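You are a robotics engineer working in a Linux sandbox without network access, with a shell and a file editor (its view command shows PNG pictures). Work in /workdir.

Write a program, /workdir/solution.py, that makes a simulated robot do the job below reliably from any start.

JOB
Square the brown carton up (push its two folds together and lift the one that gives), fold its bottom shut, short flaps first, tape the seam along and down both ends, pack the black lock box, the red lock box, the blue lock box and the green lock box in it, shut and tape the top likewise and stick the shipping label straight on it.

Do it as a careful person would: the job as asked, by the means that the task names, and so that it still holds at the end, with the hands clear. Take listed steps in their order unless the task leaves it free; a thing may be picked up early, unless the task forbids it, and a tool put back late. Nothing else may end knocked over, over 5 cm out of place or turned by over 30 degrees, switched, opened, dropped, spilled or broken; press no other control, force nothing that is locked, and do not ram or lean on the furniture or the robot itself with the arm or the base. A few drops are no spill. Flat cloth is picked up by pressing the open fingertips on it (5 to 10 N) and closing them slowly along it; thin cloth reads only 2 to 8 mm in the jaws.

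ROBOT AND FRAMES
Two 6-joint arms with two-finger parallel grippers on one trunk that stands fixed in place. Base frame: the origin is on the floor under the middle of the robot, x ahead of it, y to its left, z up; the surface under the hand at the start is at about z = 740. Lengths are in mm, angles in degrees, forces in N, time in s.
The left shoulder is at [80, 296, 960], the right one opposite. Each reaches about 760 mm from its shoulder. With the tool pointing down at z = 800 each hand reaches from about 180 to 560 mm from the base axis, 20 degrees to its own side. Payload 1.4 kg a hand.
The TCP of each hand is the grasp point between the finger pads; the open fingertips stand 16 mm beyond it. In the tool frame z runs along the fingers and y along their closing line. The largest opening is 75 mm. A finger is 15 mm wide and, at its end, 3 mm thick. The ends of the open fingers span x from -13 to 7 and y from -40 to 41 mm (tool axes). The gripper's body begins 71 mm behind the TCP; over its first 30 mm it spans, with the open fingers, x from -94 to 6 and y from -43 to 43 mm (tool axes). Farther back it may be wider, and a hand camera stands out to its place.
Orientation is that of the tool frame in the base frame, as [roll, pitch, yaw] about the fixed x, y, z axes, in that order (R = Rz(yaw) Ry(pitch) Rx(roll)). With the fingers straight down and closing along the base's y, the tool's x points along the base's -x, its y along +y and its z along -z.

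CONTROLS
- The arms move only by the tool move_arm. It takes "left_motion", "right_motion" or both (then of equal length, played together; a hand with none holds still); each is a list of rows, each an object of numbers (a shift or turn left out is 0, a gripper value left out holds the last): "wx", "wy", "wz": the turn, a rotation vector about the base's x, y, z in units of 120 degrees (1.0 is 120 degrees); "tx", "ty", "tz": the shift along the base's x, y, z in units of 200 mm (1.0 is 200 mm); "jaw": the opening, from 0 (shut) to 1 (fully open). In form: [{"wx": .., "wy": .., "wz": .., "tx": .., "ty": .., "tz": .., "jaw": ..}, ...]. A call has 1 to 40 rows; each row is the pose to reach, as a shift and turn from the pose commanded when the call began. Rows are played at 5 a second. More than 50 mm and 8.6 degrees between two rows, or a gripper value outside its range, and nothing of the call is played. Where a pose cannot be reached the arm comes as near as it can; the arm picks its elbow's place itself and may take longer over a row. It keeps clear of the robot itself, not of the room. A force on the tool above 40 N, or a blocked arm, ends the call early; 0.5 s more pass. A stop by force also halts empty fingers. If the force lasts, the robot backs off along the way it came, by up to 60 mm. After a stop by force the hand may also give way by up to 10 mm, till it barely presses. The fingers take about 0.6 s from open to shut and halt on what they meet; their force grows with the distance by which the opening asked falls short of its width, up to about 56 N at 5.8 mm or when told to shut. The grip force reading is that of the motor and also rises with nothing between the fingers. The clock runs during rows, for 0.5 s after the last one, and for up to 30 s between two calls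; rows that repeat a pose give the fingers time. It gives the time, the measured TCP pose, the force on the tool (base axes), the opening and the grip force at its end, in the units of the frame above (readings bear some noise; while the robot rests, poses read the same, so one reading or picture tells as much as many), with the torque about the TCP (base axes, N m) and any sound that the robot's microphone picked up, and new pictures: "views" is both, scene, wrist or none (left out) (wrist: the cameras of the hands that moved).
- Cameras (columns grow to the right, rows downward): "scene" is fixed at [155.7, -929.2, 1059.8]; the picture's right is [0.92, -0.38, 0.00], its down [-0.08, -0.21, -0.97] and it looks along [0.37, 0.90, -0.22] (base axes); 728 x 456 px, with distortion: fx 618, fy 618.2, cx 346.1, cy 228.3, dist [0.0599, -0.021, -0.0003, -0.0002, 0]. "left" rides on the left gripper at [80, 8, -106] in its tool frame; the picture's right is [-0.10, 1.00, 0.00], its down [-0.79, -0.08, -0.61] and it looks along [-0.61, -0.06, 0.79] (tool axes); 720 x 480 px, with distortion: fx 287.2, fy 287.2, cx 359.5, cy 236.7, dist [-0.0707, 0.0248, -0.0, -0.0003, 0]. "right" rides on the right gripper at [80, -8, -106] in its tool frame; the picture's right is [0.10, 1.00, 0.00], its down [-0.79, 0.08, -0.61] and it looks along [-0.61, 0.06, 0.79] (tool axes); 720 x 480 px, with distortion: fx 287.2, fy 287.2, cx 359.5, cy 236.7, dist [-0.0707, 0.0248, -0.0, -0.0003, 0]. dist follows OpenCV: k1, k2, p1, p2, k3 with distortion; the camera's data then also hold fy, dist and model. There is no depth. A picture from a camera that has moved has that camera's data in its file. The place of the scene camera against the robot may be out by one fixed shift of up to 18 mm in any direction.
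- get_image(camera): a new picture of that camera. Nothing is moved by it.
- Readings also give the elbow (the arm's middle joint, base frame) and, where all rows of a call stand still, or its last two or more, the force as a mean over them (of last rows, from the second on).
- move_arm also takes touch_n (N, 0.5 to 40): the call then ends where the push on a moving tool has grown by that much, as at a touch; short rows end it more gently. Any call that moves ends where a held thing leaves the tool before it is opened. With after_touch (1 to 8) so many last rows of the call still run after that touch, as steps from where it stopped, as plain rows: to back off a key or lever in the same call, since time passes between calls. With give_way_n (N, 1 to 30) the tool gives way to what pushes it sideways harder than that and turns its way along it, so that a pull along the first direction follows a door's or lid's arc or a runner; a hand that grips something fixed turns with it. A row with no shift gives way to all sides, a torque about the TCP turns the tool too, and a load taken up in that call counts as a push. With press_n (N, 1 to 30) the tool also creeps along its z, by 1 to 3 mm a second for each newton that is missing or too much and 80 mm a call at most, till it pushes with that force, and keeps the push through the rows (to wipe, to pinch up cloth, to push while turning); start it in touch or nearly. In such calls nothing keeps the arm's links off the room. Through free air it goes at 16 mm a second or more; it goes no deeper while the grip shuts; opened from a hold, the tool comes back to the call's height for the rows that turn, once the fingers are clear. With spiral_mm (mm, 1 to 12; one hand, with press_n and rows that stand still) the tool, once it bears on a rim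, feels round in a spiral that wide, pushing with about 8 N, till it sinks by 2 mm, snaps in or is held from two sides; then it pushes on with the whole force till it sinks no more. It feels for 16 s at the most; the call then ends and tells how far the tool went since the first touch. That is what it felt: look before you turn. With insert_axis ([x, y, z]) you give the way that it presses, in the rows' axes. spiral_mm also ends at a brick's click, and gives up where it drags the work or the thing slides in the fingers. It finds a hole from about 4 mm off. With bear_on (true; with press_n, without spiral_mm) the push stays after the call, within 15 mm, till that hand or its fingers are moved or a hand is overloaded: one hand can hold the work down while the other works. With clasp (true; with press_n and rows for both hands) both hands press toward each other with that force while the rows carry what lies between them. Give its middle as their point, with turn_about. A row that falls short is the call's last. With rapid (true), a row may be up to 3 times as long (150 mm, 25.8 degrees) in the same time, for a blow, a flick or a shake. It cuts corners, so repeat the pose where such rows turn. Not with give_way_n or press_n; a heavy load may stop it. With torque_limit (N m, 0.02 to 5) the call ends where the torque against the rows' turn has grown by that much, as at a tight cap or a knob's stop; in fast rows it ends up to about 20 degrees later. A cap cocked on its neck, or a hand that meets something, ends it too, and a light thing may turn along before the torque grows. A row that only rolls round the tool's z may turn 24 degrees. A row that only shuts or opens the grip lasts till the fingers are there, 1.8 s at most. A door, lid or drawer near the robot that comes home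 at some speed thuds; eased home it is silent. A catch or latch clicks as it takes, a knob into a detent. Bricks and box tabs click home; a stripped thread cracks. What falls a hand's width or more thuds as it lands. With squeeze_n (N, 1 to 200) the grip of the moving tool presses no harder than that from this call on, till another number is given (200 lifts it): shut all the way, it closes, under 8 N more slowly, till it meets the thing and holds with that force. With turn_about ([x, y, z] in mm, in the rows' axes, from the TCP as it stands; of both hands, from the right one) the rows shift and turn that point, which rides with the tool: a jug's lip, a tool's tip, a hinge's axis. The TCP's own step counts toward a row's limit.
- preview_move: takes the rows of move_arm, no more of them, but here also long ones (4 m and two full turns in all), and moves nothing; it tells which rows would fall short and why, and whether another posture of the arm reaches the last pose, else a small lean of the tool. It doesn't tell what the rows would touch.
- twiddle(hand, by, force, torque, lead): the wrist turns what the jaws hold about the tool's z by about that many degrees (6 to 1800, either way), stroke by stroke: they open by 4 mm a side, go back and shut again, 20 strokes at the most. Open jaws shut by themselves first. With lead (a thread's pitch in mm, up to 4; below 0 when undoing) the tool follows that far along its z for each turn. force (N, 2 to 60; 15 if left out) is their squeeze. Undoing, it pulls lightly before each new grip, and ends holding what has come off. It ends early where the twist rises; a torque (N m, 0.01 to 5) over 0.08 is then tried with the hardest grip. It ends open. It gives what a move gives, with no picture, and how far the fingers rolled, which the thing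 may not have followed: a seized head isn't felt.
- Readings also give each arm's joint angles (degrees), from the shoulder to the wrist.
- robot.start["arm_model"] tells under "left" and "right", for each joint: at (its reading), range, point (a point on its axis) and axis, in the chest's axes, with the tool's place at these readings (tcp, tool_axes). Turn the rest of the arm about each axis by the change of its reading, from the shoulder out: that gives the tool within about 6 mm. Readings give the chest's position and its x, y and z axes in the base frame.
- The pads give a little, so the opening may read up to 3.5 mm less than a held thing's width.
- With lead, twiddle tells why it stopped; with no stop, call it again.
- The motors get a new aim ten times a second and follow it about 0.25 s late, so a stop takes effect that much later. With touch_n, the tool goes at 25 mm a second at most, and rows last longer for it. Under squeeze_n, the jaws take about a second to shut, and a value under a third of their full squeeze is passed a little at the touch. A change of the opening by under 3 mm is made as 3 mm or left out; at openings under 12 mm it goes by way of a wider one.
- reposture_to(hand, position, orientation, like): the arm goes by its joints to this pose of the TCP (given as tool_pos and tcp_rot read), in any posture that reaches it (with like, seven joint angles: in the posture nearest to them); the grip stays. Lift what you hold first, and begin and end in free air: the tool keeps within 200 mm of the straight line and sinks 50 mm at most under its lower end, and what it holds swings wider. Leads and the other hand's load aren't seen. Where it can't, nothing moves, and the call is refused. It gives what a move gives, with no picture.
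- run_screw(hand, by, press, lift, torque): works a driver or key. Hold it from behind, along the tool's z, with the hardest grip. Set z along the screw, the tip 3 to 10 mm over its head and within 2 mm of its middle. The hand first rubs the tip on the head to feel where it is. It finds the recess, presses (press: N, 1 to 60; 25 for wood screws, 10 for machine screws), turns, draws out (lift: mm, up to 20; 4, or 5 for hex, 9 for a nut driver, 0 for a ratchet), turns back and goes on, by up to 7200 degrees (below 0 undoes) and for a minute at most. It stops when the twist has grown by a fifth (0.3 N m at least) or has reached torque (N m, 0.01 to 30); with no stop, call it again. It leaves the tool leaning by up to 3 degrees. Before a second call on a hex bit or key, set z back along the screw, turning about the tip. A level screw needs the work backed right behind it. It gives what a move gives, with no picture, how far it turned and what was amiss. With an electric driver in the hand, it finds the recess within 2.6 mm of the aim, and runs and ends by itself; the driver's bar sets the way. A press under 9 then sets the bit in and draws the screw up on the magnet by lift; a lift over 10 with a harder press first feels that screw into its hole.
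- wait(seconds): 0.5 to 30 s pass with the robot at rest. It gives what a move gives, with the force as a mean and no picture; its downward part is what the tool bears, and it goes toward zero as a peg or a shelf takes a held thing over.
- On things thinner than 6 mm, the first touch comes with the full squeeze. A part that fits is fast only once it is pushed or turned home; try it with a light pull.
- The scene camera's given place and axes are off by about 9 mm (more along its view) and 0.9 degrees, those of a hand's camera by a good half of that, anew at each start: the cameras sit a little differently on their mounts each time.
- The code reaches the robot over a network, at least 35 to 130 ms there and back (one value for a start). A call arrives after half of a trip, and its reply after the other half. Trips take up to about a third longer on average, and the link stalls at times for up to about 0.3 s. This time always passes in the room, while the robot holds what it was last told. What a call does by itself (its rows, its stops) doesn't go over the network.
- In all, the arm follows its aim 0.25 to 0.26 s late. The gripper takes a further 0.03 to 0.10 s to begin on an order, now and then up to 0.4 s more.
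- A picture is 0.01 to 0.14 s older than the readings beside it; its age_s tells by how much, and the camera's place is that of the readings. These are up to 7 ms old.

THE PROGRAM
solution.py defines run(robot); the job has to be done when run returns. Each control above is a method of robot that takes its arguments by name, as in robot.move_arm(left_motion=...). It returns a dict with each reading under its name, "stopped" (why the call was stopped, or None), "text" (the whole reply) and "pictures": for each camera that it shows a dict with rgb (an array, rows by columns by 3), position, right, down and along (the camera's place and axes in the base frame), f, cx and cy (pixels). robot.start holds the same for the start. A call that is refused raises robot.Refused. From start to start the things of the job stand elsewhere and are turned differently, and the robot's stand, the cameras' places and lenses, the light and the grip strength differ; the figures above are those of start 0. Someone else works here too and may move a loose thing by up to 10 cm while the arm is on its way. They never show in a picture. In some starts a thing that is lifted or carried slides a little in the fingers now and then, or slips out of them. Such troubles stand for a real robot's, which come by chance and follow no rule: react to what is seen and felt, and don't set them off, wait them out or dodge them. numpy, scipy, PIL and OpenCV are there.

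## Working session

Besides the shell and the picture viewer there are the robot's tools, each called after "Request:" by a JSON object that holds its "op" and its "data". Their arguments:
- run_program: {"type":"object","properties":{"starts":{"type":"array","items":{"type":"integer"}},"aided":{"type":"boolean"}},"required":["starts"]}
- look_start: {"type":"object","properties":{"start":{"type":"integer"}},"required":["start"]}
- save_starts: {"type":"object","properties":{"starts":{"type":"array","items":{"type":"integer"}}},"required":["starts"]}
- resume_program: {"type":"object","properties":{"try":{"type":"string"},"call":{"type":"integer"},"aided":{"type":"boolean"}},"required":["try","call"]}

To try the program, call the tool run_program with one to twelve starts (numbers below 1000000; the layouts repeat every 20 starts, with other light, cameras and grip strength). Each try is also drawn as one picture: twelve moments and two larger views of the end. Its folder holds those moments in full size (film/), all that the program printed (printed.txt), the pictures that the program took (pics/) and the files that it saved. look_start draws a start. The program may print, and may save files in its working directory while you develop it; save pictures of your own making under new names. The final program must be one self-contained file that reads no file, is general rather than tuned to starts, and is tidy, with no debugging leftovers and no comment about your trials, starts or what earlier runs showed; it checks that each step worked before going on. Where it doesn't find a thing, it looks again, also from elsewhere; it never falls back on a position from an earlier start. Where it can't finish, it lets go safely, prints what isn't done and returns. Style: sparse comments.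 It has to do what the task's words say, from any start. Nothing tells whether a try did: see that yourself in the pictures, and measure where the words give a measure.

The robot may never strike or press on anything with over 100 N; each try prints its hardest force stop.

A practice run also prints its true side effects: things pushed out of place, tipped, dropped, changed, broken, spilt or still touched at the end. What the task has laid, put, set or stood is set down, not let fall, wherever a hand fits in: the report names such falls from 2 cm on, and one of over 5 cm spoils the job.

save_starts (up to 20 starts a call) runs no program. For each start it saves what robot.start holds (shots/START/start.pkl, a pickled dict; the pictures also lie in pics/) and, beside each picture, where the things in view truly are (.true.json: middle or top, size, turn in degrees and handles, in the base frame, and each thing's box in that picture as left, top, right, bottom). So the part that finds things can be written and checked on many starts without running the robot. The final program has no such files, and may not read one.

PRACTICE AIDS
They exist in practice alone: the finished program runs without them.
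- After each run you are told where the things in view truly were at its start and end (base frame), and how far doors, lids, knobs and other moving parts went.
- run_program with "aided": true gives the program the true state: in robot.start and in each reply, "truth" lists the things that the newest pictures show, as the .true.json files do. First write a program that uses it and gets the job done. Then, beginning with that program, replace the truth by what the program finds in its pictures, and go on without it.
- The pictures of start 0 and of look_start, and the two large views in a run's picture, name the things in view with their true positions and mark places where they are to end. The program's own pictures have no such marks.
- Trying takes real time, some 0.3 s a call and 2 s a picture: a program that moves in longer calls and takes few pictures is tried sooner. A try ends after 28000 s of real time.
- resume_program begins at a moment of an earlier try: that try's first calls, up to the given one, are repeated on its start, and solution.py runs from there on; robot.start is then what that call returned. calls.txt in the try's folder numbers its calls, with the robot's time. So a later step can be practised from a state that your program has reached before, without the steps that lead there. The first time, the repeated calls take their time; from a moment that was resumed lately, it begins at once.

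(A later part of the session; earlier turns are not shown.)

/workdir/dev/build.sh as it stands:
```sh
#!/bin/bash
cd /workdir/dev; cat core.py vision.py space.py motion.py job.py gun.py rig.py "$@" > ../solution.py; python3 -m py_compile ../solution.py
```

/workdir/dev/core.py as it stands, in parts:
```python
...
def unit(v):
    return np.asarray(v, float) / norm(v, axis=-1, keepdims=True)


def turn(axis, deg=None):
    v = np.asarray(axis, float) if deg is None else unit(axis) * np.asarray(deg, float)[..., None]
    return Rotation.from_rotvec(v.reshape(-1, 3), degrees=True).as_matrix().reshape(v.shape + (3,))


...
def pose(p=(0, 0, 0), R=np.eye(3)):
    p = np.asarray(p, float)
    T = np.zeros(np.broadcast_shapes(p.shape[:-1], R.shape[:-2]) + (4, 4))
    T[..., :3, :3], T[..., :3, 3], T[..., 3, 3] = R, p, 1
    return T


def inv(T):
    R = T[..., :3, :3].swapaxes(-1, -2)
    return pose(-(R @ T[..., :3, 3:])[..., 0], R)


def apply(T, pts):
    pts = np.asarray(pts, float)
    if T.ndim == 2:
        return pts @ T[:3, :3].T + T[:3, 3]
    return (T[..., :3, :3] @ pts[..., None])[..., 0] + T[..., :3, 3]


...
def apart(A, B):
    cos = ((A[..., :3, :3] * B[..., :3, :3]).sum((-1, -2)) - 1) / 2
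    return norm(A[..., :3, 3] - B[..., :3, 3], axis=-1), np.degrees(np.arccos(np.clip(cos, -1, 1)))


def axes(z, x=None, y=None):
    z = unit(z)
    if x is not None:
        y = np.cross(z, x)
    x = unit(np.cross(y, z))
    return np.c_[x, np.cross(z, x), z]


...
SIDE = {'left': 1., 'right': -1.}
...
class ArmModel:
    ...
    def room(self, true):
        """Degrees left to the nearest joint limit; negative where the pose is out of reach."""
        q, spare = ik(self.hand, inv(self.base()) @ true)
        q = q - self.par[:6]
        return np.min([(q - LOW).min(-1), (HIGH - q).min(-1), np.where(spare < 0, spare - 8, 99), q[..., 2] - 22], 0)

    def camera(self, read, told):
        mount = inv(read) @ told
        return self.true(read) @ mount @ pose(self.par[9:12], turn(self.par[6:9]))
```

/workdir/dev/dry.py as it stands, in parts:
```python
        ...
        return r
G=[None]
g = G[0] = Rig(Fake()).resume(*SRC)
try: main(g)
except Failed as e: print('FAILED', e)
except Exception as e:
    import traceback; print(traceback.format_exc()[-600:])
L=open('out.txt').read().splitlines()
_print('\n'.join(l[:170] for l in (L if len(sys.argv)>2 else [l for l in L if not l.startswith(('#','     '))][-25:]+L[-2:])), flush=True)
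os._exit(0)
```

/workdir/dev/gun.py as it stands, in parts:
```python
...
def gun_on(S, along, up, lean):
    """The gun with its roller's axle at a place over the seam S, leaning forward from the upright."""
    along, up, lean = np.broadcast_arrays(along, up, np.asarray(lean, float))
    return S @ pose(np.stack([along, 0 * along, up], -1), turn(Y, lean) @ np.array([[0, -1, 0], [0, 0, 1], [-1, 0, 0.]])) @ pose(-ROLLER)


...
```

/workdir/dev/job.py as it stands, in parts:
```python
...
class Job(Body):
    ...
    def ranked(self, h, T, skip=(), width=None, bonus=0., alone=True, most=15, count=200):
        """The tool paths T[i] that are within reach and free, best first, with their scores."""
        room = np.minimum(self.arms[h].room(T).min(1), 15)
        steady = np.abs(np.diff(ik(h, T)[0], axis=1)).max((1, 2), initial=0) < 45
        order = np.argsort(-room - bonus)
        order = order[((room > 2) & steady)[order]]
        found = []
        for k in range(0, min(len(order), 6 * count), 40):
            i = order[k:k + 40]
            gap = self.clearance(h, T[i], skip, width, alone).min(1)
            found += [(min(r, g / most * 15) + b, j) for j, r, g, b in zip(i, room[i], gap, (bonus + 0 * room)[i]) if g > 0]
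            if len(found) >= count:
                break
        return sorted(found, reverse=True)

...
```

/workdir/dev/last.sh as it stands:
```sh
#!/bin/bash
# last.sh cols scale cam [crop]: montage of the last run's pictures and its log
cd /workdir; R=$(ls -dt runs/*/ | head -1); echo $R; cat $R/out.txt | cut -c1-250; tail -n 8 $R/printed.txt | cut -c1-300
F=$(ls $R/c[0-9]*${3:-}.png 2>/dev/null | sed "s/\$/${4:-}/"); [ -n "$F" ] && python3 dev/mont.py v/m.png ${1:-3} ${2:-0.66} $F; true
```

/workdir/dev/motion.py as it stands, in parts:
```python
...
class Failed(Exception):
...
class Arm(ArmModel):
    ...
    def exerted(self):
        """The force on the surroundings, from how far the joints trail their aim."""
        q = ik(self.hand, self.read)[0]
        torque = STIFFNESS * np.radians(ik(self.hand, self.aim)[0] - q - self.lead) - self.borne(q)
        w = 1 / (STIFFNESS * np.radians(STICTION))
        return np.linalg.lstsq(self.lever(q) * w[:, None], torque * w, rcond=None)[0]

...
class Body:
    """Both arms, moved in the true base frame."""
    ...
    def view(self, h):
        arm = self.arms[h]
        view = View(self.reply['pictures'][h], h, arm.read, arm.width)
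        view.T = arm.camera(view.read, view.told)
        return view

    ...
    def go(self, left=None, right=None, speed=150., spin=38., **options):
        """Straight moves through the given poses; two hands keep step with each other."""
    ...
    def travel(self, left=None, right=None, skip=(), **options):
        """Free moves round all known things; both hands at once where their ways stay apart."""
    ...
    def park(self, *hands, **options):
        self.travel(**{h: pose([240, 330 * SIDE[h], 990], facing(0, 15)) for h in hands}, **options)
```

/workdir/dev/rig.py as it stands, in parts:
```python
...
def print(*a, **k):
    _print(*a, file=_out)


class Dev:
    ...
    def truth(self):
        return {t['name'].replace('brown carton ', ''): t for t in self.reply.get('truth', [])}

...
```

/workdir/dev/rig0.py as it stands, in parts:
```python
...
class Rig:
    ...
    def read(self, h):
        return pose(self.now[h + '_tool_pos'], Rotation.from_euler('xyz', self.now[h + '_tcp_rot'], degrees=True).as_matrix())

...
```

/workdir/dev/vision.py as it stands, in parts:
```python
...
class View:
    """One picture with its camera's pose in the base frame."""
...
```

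```bash
cd /workdir; cat dev/mont.py; dev/last.sh 4 1.6 _scene ":280,180,500,370"
```

```text
import sys, cv2, numpy as np
# mont.py out cols scale [rot] files...
out, cols, sc = sys.argv[1], int(sys.argv[2]), float(sys.argv[3])
fs = sys.argv[4:]
ims = []
for f in fs:
    crop = None
    if '@' in f:
        f, c = f.split('@'); crop = list(map(int, c.split(',')))
    im = cv2.imread(f)
    if im is None: print('missing', f); continue
    if crop: im = im[crop[1]:crop[3], crop[0]:crop[2]]
    im = cv2.resize(im, None, fx=sc, fy=sc, interpolation=cv2.INTER_CUBIC if sc > 1 else cv2.INTER_AREA)
    cv2.putText(im, f.split('/')[-1][:-4] + ' ' + (f.split('/')[-3] if f.count('/') > 1 else ''), (4, 14), 0, 0.45, (0, 255, 255), 1, cv2.LINE_AA)
    ims.append(im)
H = max(i.shape[0] for i in ims); W = max(i.shape[1] for i in ims)
rows = (len(ims) + cols - 1) // cols
M = np.zeros((rows * H, cols * W, 3), np.uint8)
for k, i in enumerate(ims):
    r, c = divmod(k, cols); M[r*H:r*H+i.shape[0], c*W:c*W+i.shape[1]] = i
cv2.imwrite(out, M)
runs/039_start0/
resumed 29 84.4
    33 -100 25 20 [-0.6 -1.  -1.1] [-98.1   7.1  20.6] ([458.0, -253.0, 917.0], [751.0, 1083.0]) [415.0, -91.0, 742.0] ['blue tape gun']
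    34 -100 12 20 [-0.8 -1.1 -2.6] [-99.   -5.2  18. ] ([465.0, -251.0, 915.0], [748.0, 1081.0]) [415.0, -91.0, 742.0] ['blue tape gun']
    35 -100 12 20 [-0.8 -1.3 -9.1] [-99.5  -6.4  19.5] ([465.0, -251.0, 915.0], [748.0, 1081.0]) [415.0, -91.0, 742.0] ['blue tape gun']
    36 -90 12 20 [ 0.6  0.9 -5.4] [-94.6  -7.5  19.2] ([464.0, -246.0, 915.0], [748.0, 1081.0]) [415.0, -91.0, 742.0] ['blue tape gun']
    37 -80 12 20 [ 0.6  0.8 -5.7] [-84.4  -7.9  19.6] ([461.0, -237.0, 915.0], [748.0, 1081.0]) [415.0, -91.0, 742.0] ['blue tape gun']
    38 -70 12 20 [ 0.6  0.6 -6.2] [-75.3  -7.2  19.5] ([457.0, -227.0, 915.0], [748.0, 1081.0]) [415.0, -91.0, 742.0] ['blue tape gun']
    39 -55 12 20 [ 0.5  0.3 -6.7] [-61.5  -7.1  19.7] ([452.0, -214.0, 915.0], [748.0, 1081.0]) [415.0, -91.0, 742.0] ['blue tape gun']
    40 -40 12 20 [ 0.3 -0.1 -7.3] [-45.   -8.3  20.2] ([448.0, -199.0, 915.0], [749.0, 1082.0]) [415.0, -91.0, 742.0] ['blue tape gun']
    41 -20 25 20 [0.8 1.  2.4] [-22.    6.7  19.1] ([433.0, -182.0, 916.0], [750.0, 1082.0]) [415.0, -91.0, 742.0] ['blue tape gun']
    42 0 40 20 [0.2 0.4 1.2] [ 0.   4.8 35.3] ([427.0, -162.0, 932.0], [766.0, 1098.0]) [415.0, -91.0, 742.0] ['blue tape gun']
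    43 20 45 20 [0.1 0.2 0.8] [20.5  4.2 40.8] ([421.0, -142.0, 937.0], [772.0, 1103.0]) [415.0, -91.0, 742.0] ['blue tape gun']
    44 10 40 20 [-0.4 -0.7 -0.5] [11.   2.2 37.7] ([426.0, -149.0, 934.0], [769.0, 1100.0]) [415.0, -91.0, 742.0] ['blue tape gun']
    45 20 40 20 [-0.3 -0.6 -0.6] [20.2  4.4 36.6] ([421.0, -142.0, 933.0], [767.0, 1099.0]) [415.0, -91.0, 742.0] ['blue tape gun']
    46 20 40 10 [-0.1 -0.5 -0.9] [20.6  2.6 37.4] ([429.0, -163.0, 932.0], [769.0, 1094.0]) [415.0, -91.0, 742.0] ['blue tape gun']
    47 20 40 0 [-0.2  0.   0.8] [21.2  5.8 35.4] ([436.0, -186.0, 922.0], [768.0, 1077.0]) [415.0, -91.0, 742.0] ['blue tape gun']
    48 20 40 -10 [-0.7  0.6  2.3] [22.6  6.3 34.9] ([442.0, -206.0, 911.0], [748.0, 1073.0]) [415.0, -91.0, 742.0] ['blue tape gun']
    49 20 40 -20 [-0.3 -0.4  0.5] [23.5  9.1 34.3] ([447.0, -225.0, 895.0], [729.0, 1061.0]) [415.0, -91.0, 742.0] ['blue tape gun']
    50 20 40 -30 [-0.4 -0.4  0.8] [21.8  3.7 38. ] ([457.0, -241.0, 882.0], [718.0, 1046.0]) [415.0, -91.0, 742.0] ['blue tape gun']
    51 40 50 -30 [-0.4  0.2  0.2] [43.1  2.5 46.9] ([451.0, -223.0, 891.0], [727.0, 1055.0]) [415.0, -91.0, 742.0] ['blue tape gun']
    52 50 80 -20 [-1.   0.9  1.6] [53.4  4.3 75.2] ([441.0, -198.0, 936.0], [771.0, 1102.0]) [415.0, -91.0, 742.0] ['blue tape gun']
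missing runs/039_start0//c033_scene.png:280,180,500,370
missing runs/039_start0//c035_scene.png:280,180,500,370
missing runs/039_start0//c040_scene.png:280,180,500,370
missing runs/039_start0//c042_scene.png:280,180,500,370
missing runs/039_start0//c043_scene.png:280,180,500,370
missing runs/039_start0//c044_scene.png:280,180,500,370
missing runs/039_start0//c046_scene.png:280,180,500,370
missing runs/039_start0//c047_scene.png:280,180,500,370
missing runs/039_start0//c048_scene.png:280,180,500,370
missing runs/039_start0//c049_scene.png:280,180,500,370
missing runs/039_start0//c050_scene.png:280,180,500,370
missing runs/039_start0//c051_scene.png:280,180,500,370
missing runs/039_start0//c052_scene.png:280,180,500,370[ WARN:0@0.007] global loadsave.cpp:275 findDecoder imread_('runs/039_start0//c033_scene.png:280,180,500,370'): can't open/read file: check file path/integrity
[ WARN:0@0.007] global loadsave.cpp:275 findDecoder imread_('runs/039_start0//c035_scene.png:280,180,500,370'): can't open/read file: check file path/integrity
[ WARN:0@0.007] global loadsave.cpp:275 findDecoder imread_('runs/039_start0//c040_scene.png:280,180,500,370'): can't open/read file: check file path/integrity
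[ WARN:0@0.007] global loadsave.cpp:275 findDecoder imread_('runs/039_start0//c042_scene.png:280,180,500,370'): can't open/read file: check file path/integrity
[ WARN:0@0.007] global loadsave.cpp:275 findDecoder imread_('runs/039_start0//c043_scene.png:280,180,500,370'): can't open/read file: check file path/integrity
[ WARN:0@0.007] global loadsave.cpp:275 findDecoder imread_('runs/039_start0//c044_scene.png:280,180,500,370'): can't open/read file: check file path/integrity
[ WARN:0@0.007] global loadsave.cpp:275 findDecoder imread_('runs/039_start0//c046_scene.png:280,180,500,370'): can't open/read file: check file path/integrity
[ WARN:0@0.007] global loadsave.cpp:275 findDecoder imread_('runs/039_start0//c047_scene.png:280,180,500,370'): can't open/read file: check file path/integrity
[ WARN:0@0.007] global loadsave.cpp:275 findDecoder imread_('runs/039_start0//c048_scene.png:280,180,500,370'): can't open/read file: check file path/integrity
[ WARN:0@0.007] global loadsave.cpp:275 findDecoder imread_('runs/039_start0//c049_scene.png:280,180,500,370'): can't open/read file: check file path/integrity
[ WARN:0@0.007] global loadsave.cpp:275 findDecoder imread_('runs/039_start0//c050_scene.png:280,180,500,370'): can't open/read file: check file path/integrity
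[ WARN:0@0.007] global loadsave.cpp:275 findDecoder imread_('runs/039_start0//c051_scene.png:280,180,500,370'): can't open/read file: check file path/integrity
[ WARN:0@0.007] global loadsave.cpp:275 findDecoder imread_('runs/039_start0//c052_scene.png:280,180,500,370'): can't open/read file: check file path/integrity
Traceback (most recent call last):
  File "/workdir/dev/mont.py", line 16, in <module>
    H = max(i.shape[0] for i in ims); W = max(i.shape[1] for i in ims)
ValueError: max() iterable argument is empty
```

```bash
cd /workdir; dev/last.sh 5 1.6 _scene "@280,200,480,380" >/dev/null
```

```text
(no output)
```

View /workdir/v/m.png

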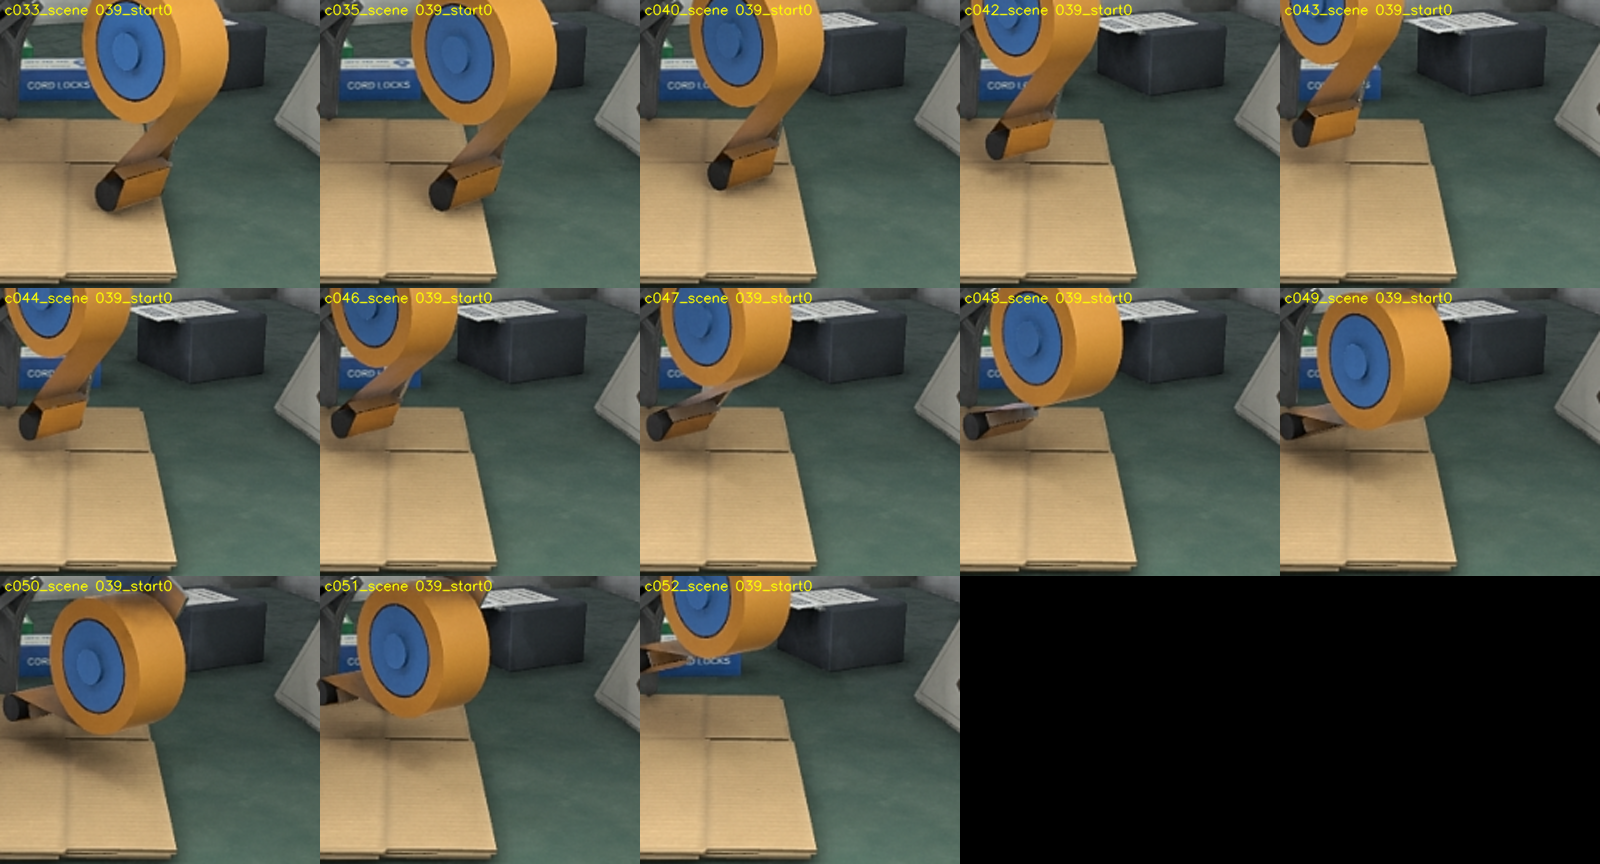

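```bash
cd /workdir; cat >> dev/gun.py <<'E'

    def look(self, h, target, toward, distance=(150, 190, 230), most=60, skip=(), **options):
        """Takes a picture of a point, from as near to the wanted direction as there is room."""
        s, rng = SIDE[h], np.random.default_rng(0)
        mount = pose([80, 8 * s, -106], axes([-.61, -.06 * s, .79], x=[-.1 * s, 1, 0])) @ pose(R=turn(X, -20))
        off = rng.normal(0, 1, (3000, 3)) * rng.uniform(0, most / 2, (3000, 1))
        far = rng.choice(distance, 3000)
        R = turn(off) @ axes(-unit(toward), x=np.cross(toward, [.3, .5, .8])) @ turn(Z, rng.uniform(0, 360, 3000))
        T = pose(target - R[:, :, 2] * far[:, None], R) @ inv(mount)
        bonus = -np.degrees(np.arccos(np.clip(-R[:, :, 2] @ unit(toward), -1, 1))) / 2 - far / 20 - apart(T, self.arms[h].goal)[1] / 30
        found = self.ranked(h, T[:, None], skip, None, bonus, False, count=30)
        if not found:
            raise Failed(f'no place for the {h} camera')
        self.travel(**{h: T[found[0][1]]}, skip=skip, hold=2, views='wrist', **options)
        return self.view(h)
E
cat > dev/e20.py <<'E'


SRC = ('038_start0', None)


def main(g):
    S = pose([430, -100, 751], turn(Z, 110))
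    g.park('left')
    g.travel(right=gun_on(S, 0, 110, 60) @ g.grip)
    G = g.right.now @ inv(g.grip)
    for d in ([0, 0, 1], [.3, 0, 1], [1, 0, .7], [0, -1, .3], [.5, 1, .7], [0, 1, .2], [0, -1, -.5]):
        v = g.look('left', apply(G, [130, -40, 30]), G[:3, :3] @ d)
        print(d, apply(inv(G), v.T[:3, 3]))
E
dev/build.sh e20.py; python3 dev/dry.py 29
```

```text
resumed 29 84.4
FAILED no place for the left camera
#31 t=89.8 (0) | r [ 430.  -100.1  861. ] err [0. 0. 0.] F [ 0. -0. -0.] w 21.8
FAILED no place for the left camera
```

```bash
cd /workdir; cat > dev/e20.py <<'E'


SRC = ('038_start0', None)


def main(g):
    g.park('left')
    g.travel(right=pose([350, -90, 830], turn(Z, 100)) @ g.grip)
    G = g.right.now @ inv(g.grip)
    for d in ([0, 0, 1], [1, 0, .7], [0, -1, .5], [.5, 1, .7], [0, 1, .4], [1, 1, .2], [1, -1, .2], [1, 0, -.2]):
        try:
            v = g.look('left', apply(G, [130, -40, 30]), G[:3, :3] @ d, (120, 150, 190))
            print(d, apply(inv(G), v.T[:3, 3]))
        except Failed as e:
            print(d, e)
E
dev/build.sh e20.py; python3 dev/dry.py 29
```

```text
resumed 29 84.4
[0, 0, 1] no place for the left camera
[1, 0, 0.7] no place for the left camera
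[0, -1, 0.5] no place for the left camera
[0.5, 1, 0.7] no place for the left camera
[0, 1, 0.4] no place for the left camera
[1, 1, 0.2] no place for the left camera
[1, -1, 0.2] no place for the left camera
[1, 0, -0.2] no place for the left camera
[1, -1, 0.2] no place for the left camera
[1, 0, -0.2] no place for the left camera
```

```bash
cd /workdir; sed -i 's/for k in range(0, min(len(order), 6 \* count), 40):/for k in range(0, min(len(order), 1600), 40):/' dev/job.py; sed -i 's/pose(R=turn(X, -20))/pose(R=turn(X, 20))/' dev/gun.py; dev/build.sh e20.py; python3 dev/dry.py 29
```

```text
resumed 29 84.4
Traceback (most recent call last):
  File "/workdir/dev/dry.py", line 29, in <module>
    try: main(g)
  File "<string>", line 1116, in main
  File "<string>", line 953, in look
  File "<string>", line 535, in view
KeyError: 'pictures'

KeyError: 'pictures'
```

```bash
cd /workdir; python3 - <<'E'
s=open('dev/dry.py').read()
s=s.replace("G=[None]\n","""G=[None]
def _view(self, h):
    s = SIDE[h]; M = self.arms[h].read @ pose([80, 8 * s, -106], axes([-.61, -.06 * s, .79], x=[-.1 * s, 1, 0]))
    v = View({'right': M[:3,0], 'down': M[:3,1], 'along': M[:3,2], 'position': M[:3,3], 'rgb': np.zeros((480,720,3),np.uint8), 'f': 287., 'cx': 360., 'cy': 237.}, h, self.arms[h].read, self.arms[h].width)
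    v.T = self.arms[h].camera(v.read, v.told)
    return v
Body.view = _view
""")
open('dev/dry.py','w').write(s)
E
python3 dev/dry.py 29
```

```text
resumed 29 84.4
[0, 0, 1] [130.4 -38.3 211.1]
[1, 0, 0.7] [278.  -39.2 134.4]
[0, -1, 0.5] [ 214.6 -145.2  150.7]
[0.5, 1, 0.7] [198.2  97.4 126.3]
[0, 1, 0.4] [129.7 128.2  97.1]
[1, 1, 0.2] [254.3  89.1  56.1]
[1, -1, 0.2] [ 229.1 -138.    52.1]
[1, 0, -0.2] [308.2 -33.3  -1.5]
#39 t=133.6 (9) | l [352.   97.7 891.1] err [ 0. -0.  0.] F [-0.  0.  0.] w 0.0
[1, 0, -0.2] [308.2 -33.3  -1.5]
```

Request:
{"op": "resume_program", "data": {"try": "038_start0", "call": 29, "aided": true}}

```text
start 0: the program ran to its end; ended at 142 s after 10 calls; force stops 0; side effects: ct gun is still touched; picture: runs/040_start0/film.png
truly, at the start (base frame, mm): brown carton middle [415.0, -91.0, 742.0], turned -110.0 degrees; black lock box middle [336.0, 121.0, 758.0], turned -149.0 degrees; brown carton inside top [378.0, -78.0, 818.0], turned -110.0 degrees; red lock box middle [314.0, 288.0, 758.0], turned 158.0 degrees; blue lock box middle [522.0, 112.0, 758.0], turned 165.0 degrees; green lock box middle [478.0, 234.0, 758.0], turned -9.0 degrees; shipping label middle [679.0, 115.0, 815.0], turned -83.0 degrees; brown carton front bottom flap middle [336.0, -63.0, 742.0], turned to 0.0 degrees (shut 90.0, open 0.0); brown carton left bottom flap middle [352.0, -31.0, 748.0], turned to 0.0 degrees (shut 90.0, open 0.0); brown carton back bottom flap middle [286.0, -204.0, 751.0], turned to 0.0 degrees (shut 90.0, open 0.0); brown carton left wall middle [427.0, -58.0, 748.0], turned to 2.0 degrees (shut 90.0, open 0.0); brown carton back wall middle [365.0, -232.0, 751.0], turned to 178.0 degrees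 (shut 90.0, open 0.0); brown carton right bottom flap middle [278.0, -239.0, 744.0], turned to -0.0 degrees (shut 90.0, open 0.0); brown carton right wall middle [353.0, -266.0, 744.0], turned to 2.0 degrees (shut 90.0, open 0.0); brown carton left top flap middle [502.0, -85.0, 748.0], turned to 0.0 degrees (shut 90.0, open 0.0); brown carton front top flap middle [494.0, -120.0, 742.0], turned to 0.0 degrees (shut 90.0, open 0.0)
truly, at the end (base frame, mm): black lock box middle [336.0, 121.0, 758.0], turned -149.0 degrees; brown carton inside top [378.0, -78.0, 818.0], turned -110.0 degrees; red lock box middle [314.0, 288.0, 758.0], turned 158.0 degrees; blue lock box middle [522.0, 112.0, 758.0], turned 165.0 degrees; shipping label middle [679.0, 115.0, 815.0], turned -83.0 degrees; blue tape gun middle [346.0, -82.0, 858.0], turned 100.0 degrees; brown carton left wall middle [427.0, -58.0, 748.0], turned to 2.0 degrees (shut 90.0, open 0.0); brown carton back wall middle [364.0, -232.0, 751.0], turned to 178.0 degrees (shut 90.0, open 0.0); brown carton left bottom flap middle [352.0, -31.0, 748.0], turned to 0.0 degrees (shut 90.0, open 0.0); brown carton back bottom flap middle [285.0, -203.0, 751.0], turned to 0.0 degrees (shut 90.0, open 0.0); brown carton front top flap middle [494.0, -120.0, 742.0], turned to 0.0 degrees (shut 90.0, open 0.0); brown carton left top flap middle [502.0, -86.0, 748.0], turned to 0.0 degrees (shut 90.0, open 0.0); brown carton right wall middle [351.0, -265.0, 744.0], turned to 2.0 degrees (shut 90.0, open 0.0); brown carton back top flap middle [442.0, -261.0, 751.0], turned to 0.0 degrees (shut 90.0, open 0.0); brown carton right bottom flap middle [277.0, -237.0, 744.0], turned to -0.0 degrees (shut 90.0, open 0.0);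 brown carton right top flap middle [427.0, -292.0, 744.0], turned to -0.0 degrees (shut 90.0, open 0.0)
truly, parts that move: brown carton front bottom flap turns from 90 (shut) to 0 (open) degrees: 0 at the start, 0 to 0 on the way, 0 at the end; brown carton left bottom flap turns from 90 (shut) to 0 (open) degrees: 0 at the start, 0 to 0 on the way, 0 at the end; brown carton back bottom flap turns from 90 (shut) to 0 (open) degrees: 0 at the start, 0 to 0 on the way, 0 at the end; brown carton left wall turns from 90 (shut) to 0 (open) degrees: 2 at the start, 2 to 2 on the way, 2 at the end; brown carton back wall turns from 90 (shut) to 0 (open) degrees: 178 at the start, 178 to 178 on the way, 178 at the end; brown carton right bottom flap turns from 90 (shut) to 0 (open) degrees: -0 at the start, -0 to -0 on the way, -0 at the end; brown carton right wall turns from 90 (shut) to 0 (open) degrees: 2 at the start, 2 to 2 on the way, 2 at the end; brown carton left top flap turns from 90 (shut) to 0 (open) degrees: 0 at the start, 0 to 0 on the way, 0 at the end
```

```bash
cd /workdir; dev/last.sh 4 1.7 _left "@240,30,480,250" | grep -v '^#' | head -20
```

```text
runs/040_start0/
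resumed 29 84.4
[0, 0, 1] [134.1 -35.4 211. ]
[1, 0, 0.7] [278.3 -38.7 134.7]
[0, -1, 0.5] [ 138.5 -128.5   98.5]
[0.5, 1, 0.7] [198.8  96.9 128.2]
[0, 1, 0.4] [131.2 127.8  98.3]
[1, 1, 0.2] [258.3  86.8  59.7]
[1, -1, 0.2] [ 222.9 -143.9   56. ]
[1, 0, -0.2] [311.1 -32.8  -1.3]
```

View /workdir/v/m.png

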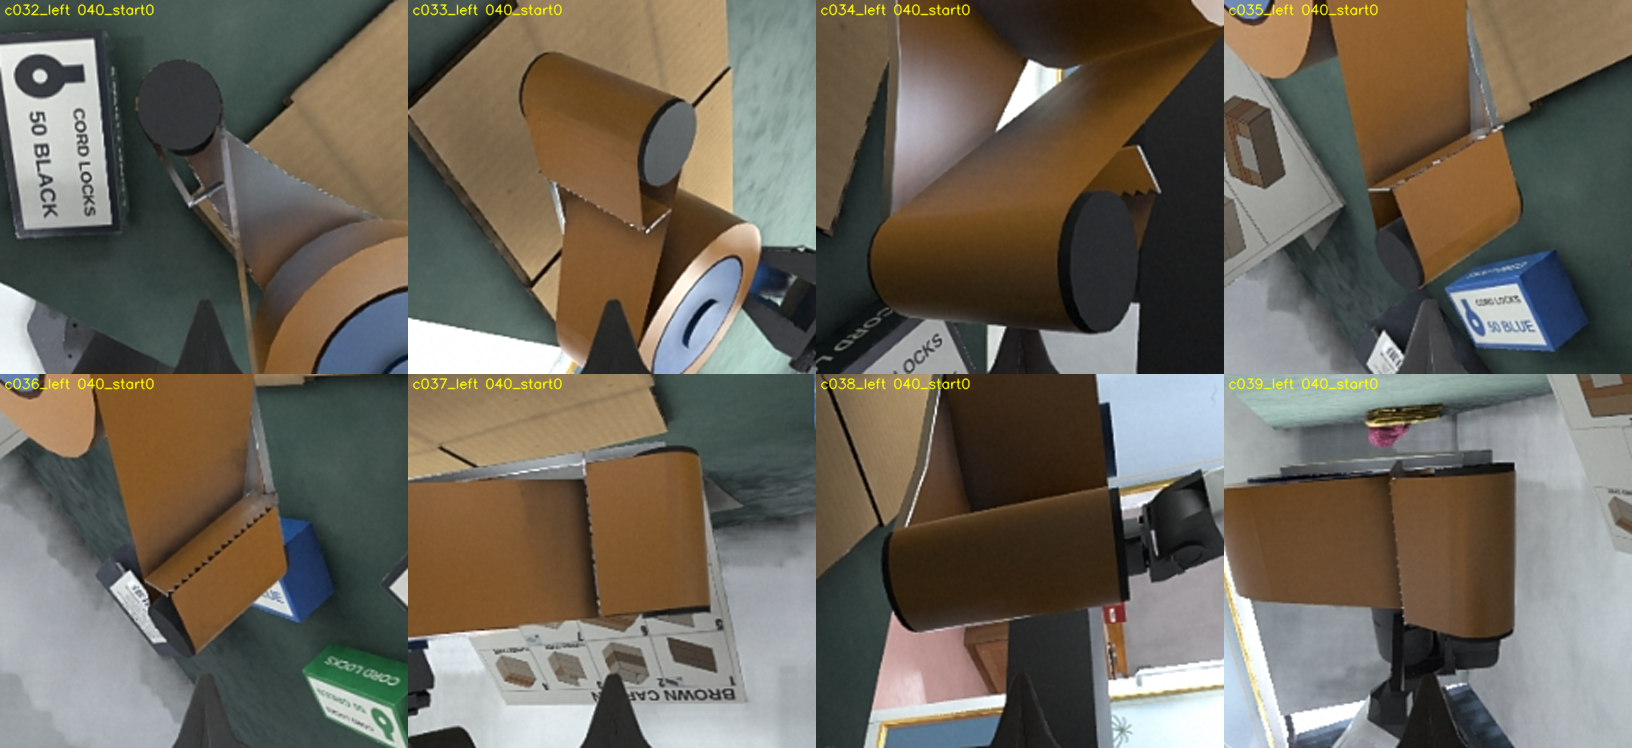

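```bash
cd /workdir; cat > dev/e21.py <<'E'


SRC = ('038_start0', None)


def main(g):
    g.quiet = True
    g.park('left')
    for name, p, hd, lean, force in (('left wall', [420, -85, 748], 85, 20, 14), ('back wall', [365, -250, 748], 85, -15, 10), ('back wall', [372, -215, 748], 85, 60, 10),
                                     ('table', [540, -250, 737], 100, 20, 12), ('flap', [470, -250, 748], 70, -32, 10)):
        S = pose(p, turn(Z, hd))
        at = lambda s, z: gun_on(S, s, z, lean) @ g.grip
        def mv(s, z, push, pic=False, speed=30):
            g.go(right=at(s, z), speed=speed, spin=15, hold=2, push={'right': S[:3, :3] @ push}, views='scene' if pic else None)
            c = g.truth().get('brown carton')
            print('   ', g.count, s, z, g.right.exerted() @ S[:3, :3], apply(inv(S), g.right.tip), c and c['centre'], g.reply.get('sound'))
        print(name, lean, force)
        try:
            g.travel(right=at(0, 50), skip='carton')
            mv(0, 19, [0, 0, 0])
            mv(0, 19, [0, 0, -force])
            mv(45, 19, [0, 0, -force], speed=20)
            mv(60, 50, [0, 0, 0], True)
        except Failed as e:
            print(e)
E
dev/build.sh e21.py; python3 dev/dry.py 29 | grep -v '^  '
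```

```text
left wall 20 14
back wall -15 10
back wall 60 10
table 20 12
flap -32 10
```

Request:
{"op": "resume_program", "data": {"try": "038_start0", "call": 29, "aided": true}}

```text
start 0: the program ran to its end; ended at 151 s after 26 calls; force stops 0; side effects: ct gun is still touched; picture: runs/041_start0/film.png
truly, at the start (base frame, mm): brown carton middle [415.0, -91.0, 742.0], turned -110.0 degrees; black lock box middle [336.0, 121.0, 758.0], turned -149.0 degrees; brown carton inside top [378.0, -78.0, 818.0], turned -110.0 degrees; red lock box middle [314.0, 288.0, 758.0], turned 158.0 degrees; blue lock box middle [522.0, 112.0, 758.0], turned 165.0 degrees; green lock box middle [478.0, 234.0, 758.0], turned -9.0 degrees; shipping label middle [679.0, 115.0, 815.0], turned -83.0 degrees; brown carton front bottom flap middle [336.0, -63.0, 742.0], turned to 0.0 degrees (shut 90.0, open 0.0); brown carton left bottom flap middle [352.0, -31.0, 748.0], turned to 0.0 degrees (shut 90.0, open 0.0); brown carton back bottom flap middle [286.0, -204.0, 751.0], turned to 0.0 degrees (shut 90.0, open 0.0); brown carton left wall middle [427.0, -58.0, 748.0], turned to 2.0 degrees (shut 90.0, open 0.0); brown carton back wall middle [365.0, -232.0, 751.0], turned to 178.0 degrees (shut 90.0, open 0.0); brown carton right bottom flap middle [278.0, -239.0, 744.0], turned to -0.0 degrees (shut 90.0, open 0.0); brown carton right wall middle [353.0, -266.0, 744.0], turned to 2.0 degrees (shut 90.0, open 0.0); brown carton left top flap middle [502.0, -85.0, 748.0], turned to 0.0 degrees (shut 90.0, open 0.0); brown carton front top flap middle [494.0, -120.0, 742.0], turned to 0.0 degrees (shut 90.0, open 0.0)
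truly, at the end (base frame, mm): brown carton middle [403.0, -86.0, 742.0], turned -112.0 degrees; black lock box middle [336.0, 121.0, 758.0], turned -149.0 degrees; brown carton inside top [366.0, -72.0, 819.0], turned -112.0 degrees; red lock box middle [314.0, 288.0, 758.0], turned 158.0 degrees; blue lock box middle [522.0, 112.0, 758.0], turned 165.0 degrees; green lock box middle [478.0, 234.0, 758.0], turned -9.0 degrees; shipping label middle [679.0, 115.0, 815.0], turned -83.0 degrees; blue tape gun middle [446.0, -299.0, 883.0], turned 72.0 degrees; brown carton back top flap middle [425.0, -257.0, 751.0], turned to 0.5 degrees (shut 90.0, open 0.0); brown carton right top flap middle [408.0, -288.0, 744.0], turned to -0.1 degrees (shut 90.0, open 0.0); brown carton back wall middle [347.0, -226.0, 751.0], turned to 178.0 degrees (shut 90.0, open 0.0); brown carton right wall middle [334.0, -258.0, 744.0], turned to 2.0 degrees (shut 90.0, open 0.0); brown carton front top flap middle [481.0, -118.0, 742.0], turned to 0.0 degrees (shut 90.0, open 0.0); brown carton right bottom flap middle [260.0, -228.0, 744.0], turned to 0.0 degrees (shut 90.0, open 0.0); brown carton back bottom flap middle [269.0, -194.0, 751.0], turned to 0.0 degrees (shut 90.0, open 0.0); brown carton left top flap middle [490.0, -84.0, 748.0], turned to 0.0 degrees (shut 90.0, open 0.0)
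truly, parts that move: brown carton front bottom flap turns from 90 (shut) to 0 (open) degrees: 0 at the start, 0 to 0 on the way, 0 at the end; brown carton left bottom flap turns from 90 (shut) to 0 (open) degrees: 0 at the start, 0 to 0 on the way, 0 at the end; brown carton back bottom flap turns from 90 (shut) to 0 (open) degrees: 0 at the start, 0 to 0 on the way, 0 at the end; brown carton left wall turns from 90 (shut) to 0 (open) degrees: 2 at the start, 2 to 2 on the way, 2 at the end; brown carton back wall turns from 90 (shut) to 0 (open) degrees: 178 at the start, 178 to 178 on the way, 178 at the end; brown carton right bottom flap turns from 90 (shut) to 0 (open) degrees: -0 at the start, -0 to -0 on the way, 0 at the end; brown carton right wall turns from 90 (shut) to 0 (open) degrees: 2 at the start, 2 to 2 on the way, 2 at the end; brown carton left top flap turns from 90 (shut) to 0 (open) degrees: 0 at the start, 0 to 0 on the way, 0 at the end
```

```bash
cd /workdir; dev/last.sh 3 1.4 _scene "@150,170,520,400" | grep -v '^#' | head -40
```

```text
runs/041_start0/
resumed 29 84.4
left wall 20 14
    32 0 19 [-0.4 -0.9 -1.1] [ 1.   2.4 19.2] [415.0, -91.0, 742.0] None
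    33 0 19 [ -0.3  -0.2 -15.7] [ 8.6 -4.7 22.6] [415.0, -91.0, 742.0] None
    34 45 19 [ -0.2   1.1 -12.6] [77.5 -9.9 21.2] [415.0, -91.0, 742.0] None
    35 60 50 [-0.   0.1  0.9] [62.6  1.  49.5] [415.0, -91.0, 742.0] None
back wall -15 10
    37 0 19 [-0.2 -0.1 -0.2] [ 2.4 -1.8 23.3] [415.0, -91.0, 746.0] None
    38 0 19 [ -0.4  -0.1 -10.6] [ 5.  -3.  24.8] [415.0, -91.0, 746.0] None
    39 45 19 [-0.   1.7 -8. ] [ 34.9 -13.6  24. ] [415.0, -91.0, 746.0] None
    40 60 50 [ 0.3 -0.9 -0.8] [60.6  4.6 49.5] [415.0, -91.0, 742.0] None
back wall 60 10
    42 0 19 [-0.7 -0.9 -0.6] [-1.4  1.4 22.4] [415.0, -91.0, 742.0] None
    43 0 19 [ 1.  -1.7 -9.2] [-9.1  5.5 15. ] [415.0, -91.0, 746.0] None
    44 45 19 [  0.2  -0.1 -10.1] [45.2  0.6 17.9] [415.0, -91.0, 742.0] None
    45 60 50 [-1.7 -1.2 -0.8] [66.6  1.1 50.8] [415.0, -91.0, 742.0] None
table 20 12
    47 0 19 [-0.4 -1.  -0.8] [ 0.5  3.2 18.3] [415.0, -91.0, 742.0] None
    48 0 19 [  0.1   0.  -12.5] [-0.9 -1.  21.4] [415.0, -91.0, 742.0] None
    49 45 19 [  0.7   0.8 -11.4] [39.4 -3.7 21.6] [415.0, -91.0, 742.0] None
    50 60 50 [0.5 0.7 2.1] [59.  -0.3 46.8] [403.0, -86.0, 742.0] None
flap -32 10
    52 0 19 [-0.5  0.4  0.5] [ 1.2 -0.7 20.3] [403.0, -86.0, 742.0] None
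    53 0 19 [-1.5  0.9 -9. ] [ 5.1  0.3 23.3] [403.0, -87.0, 746.0] None
    54 45 19 [-2.2  2.8 -6.3] [ 40.5 -11.9  22.3] [403.0, -86.0, 742.0] None
    55 60 50 [-1.3  1.   2.1] [59.1  3.7 45.2] [403.0, -86.0, 742.0] None
```

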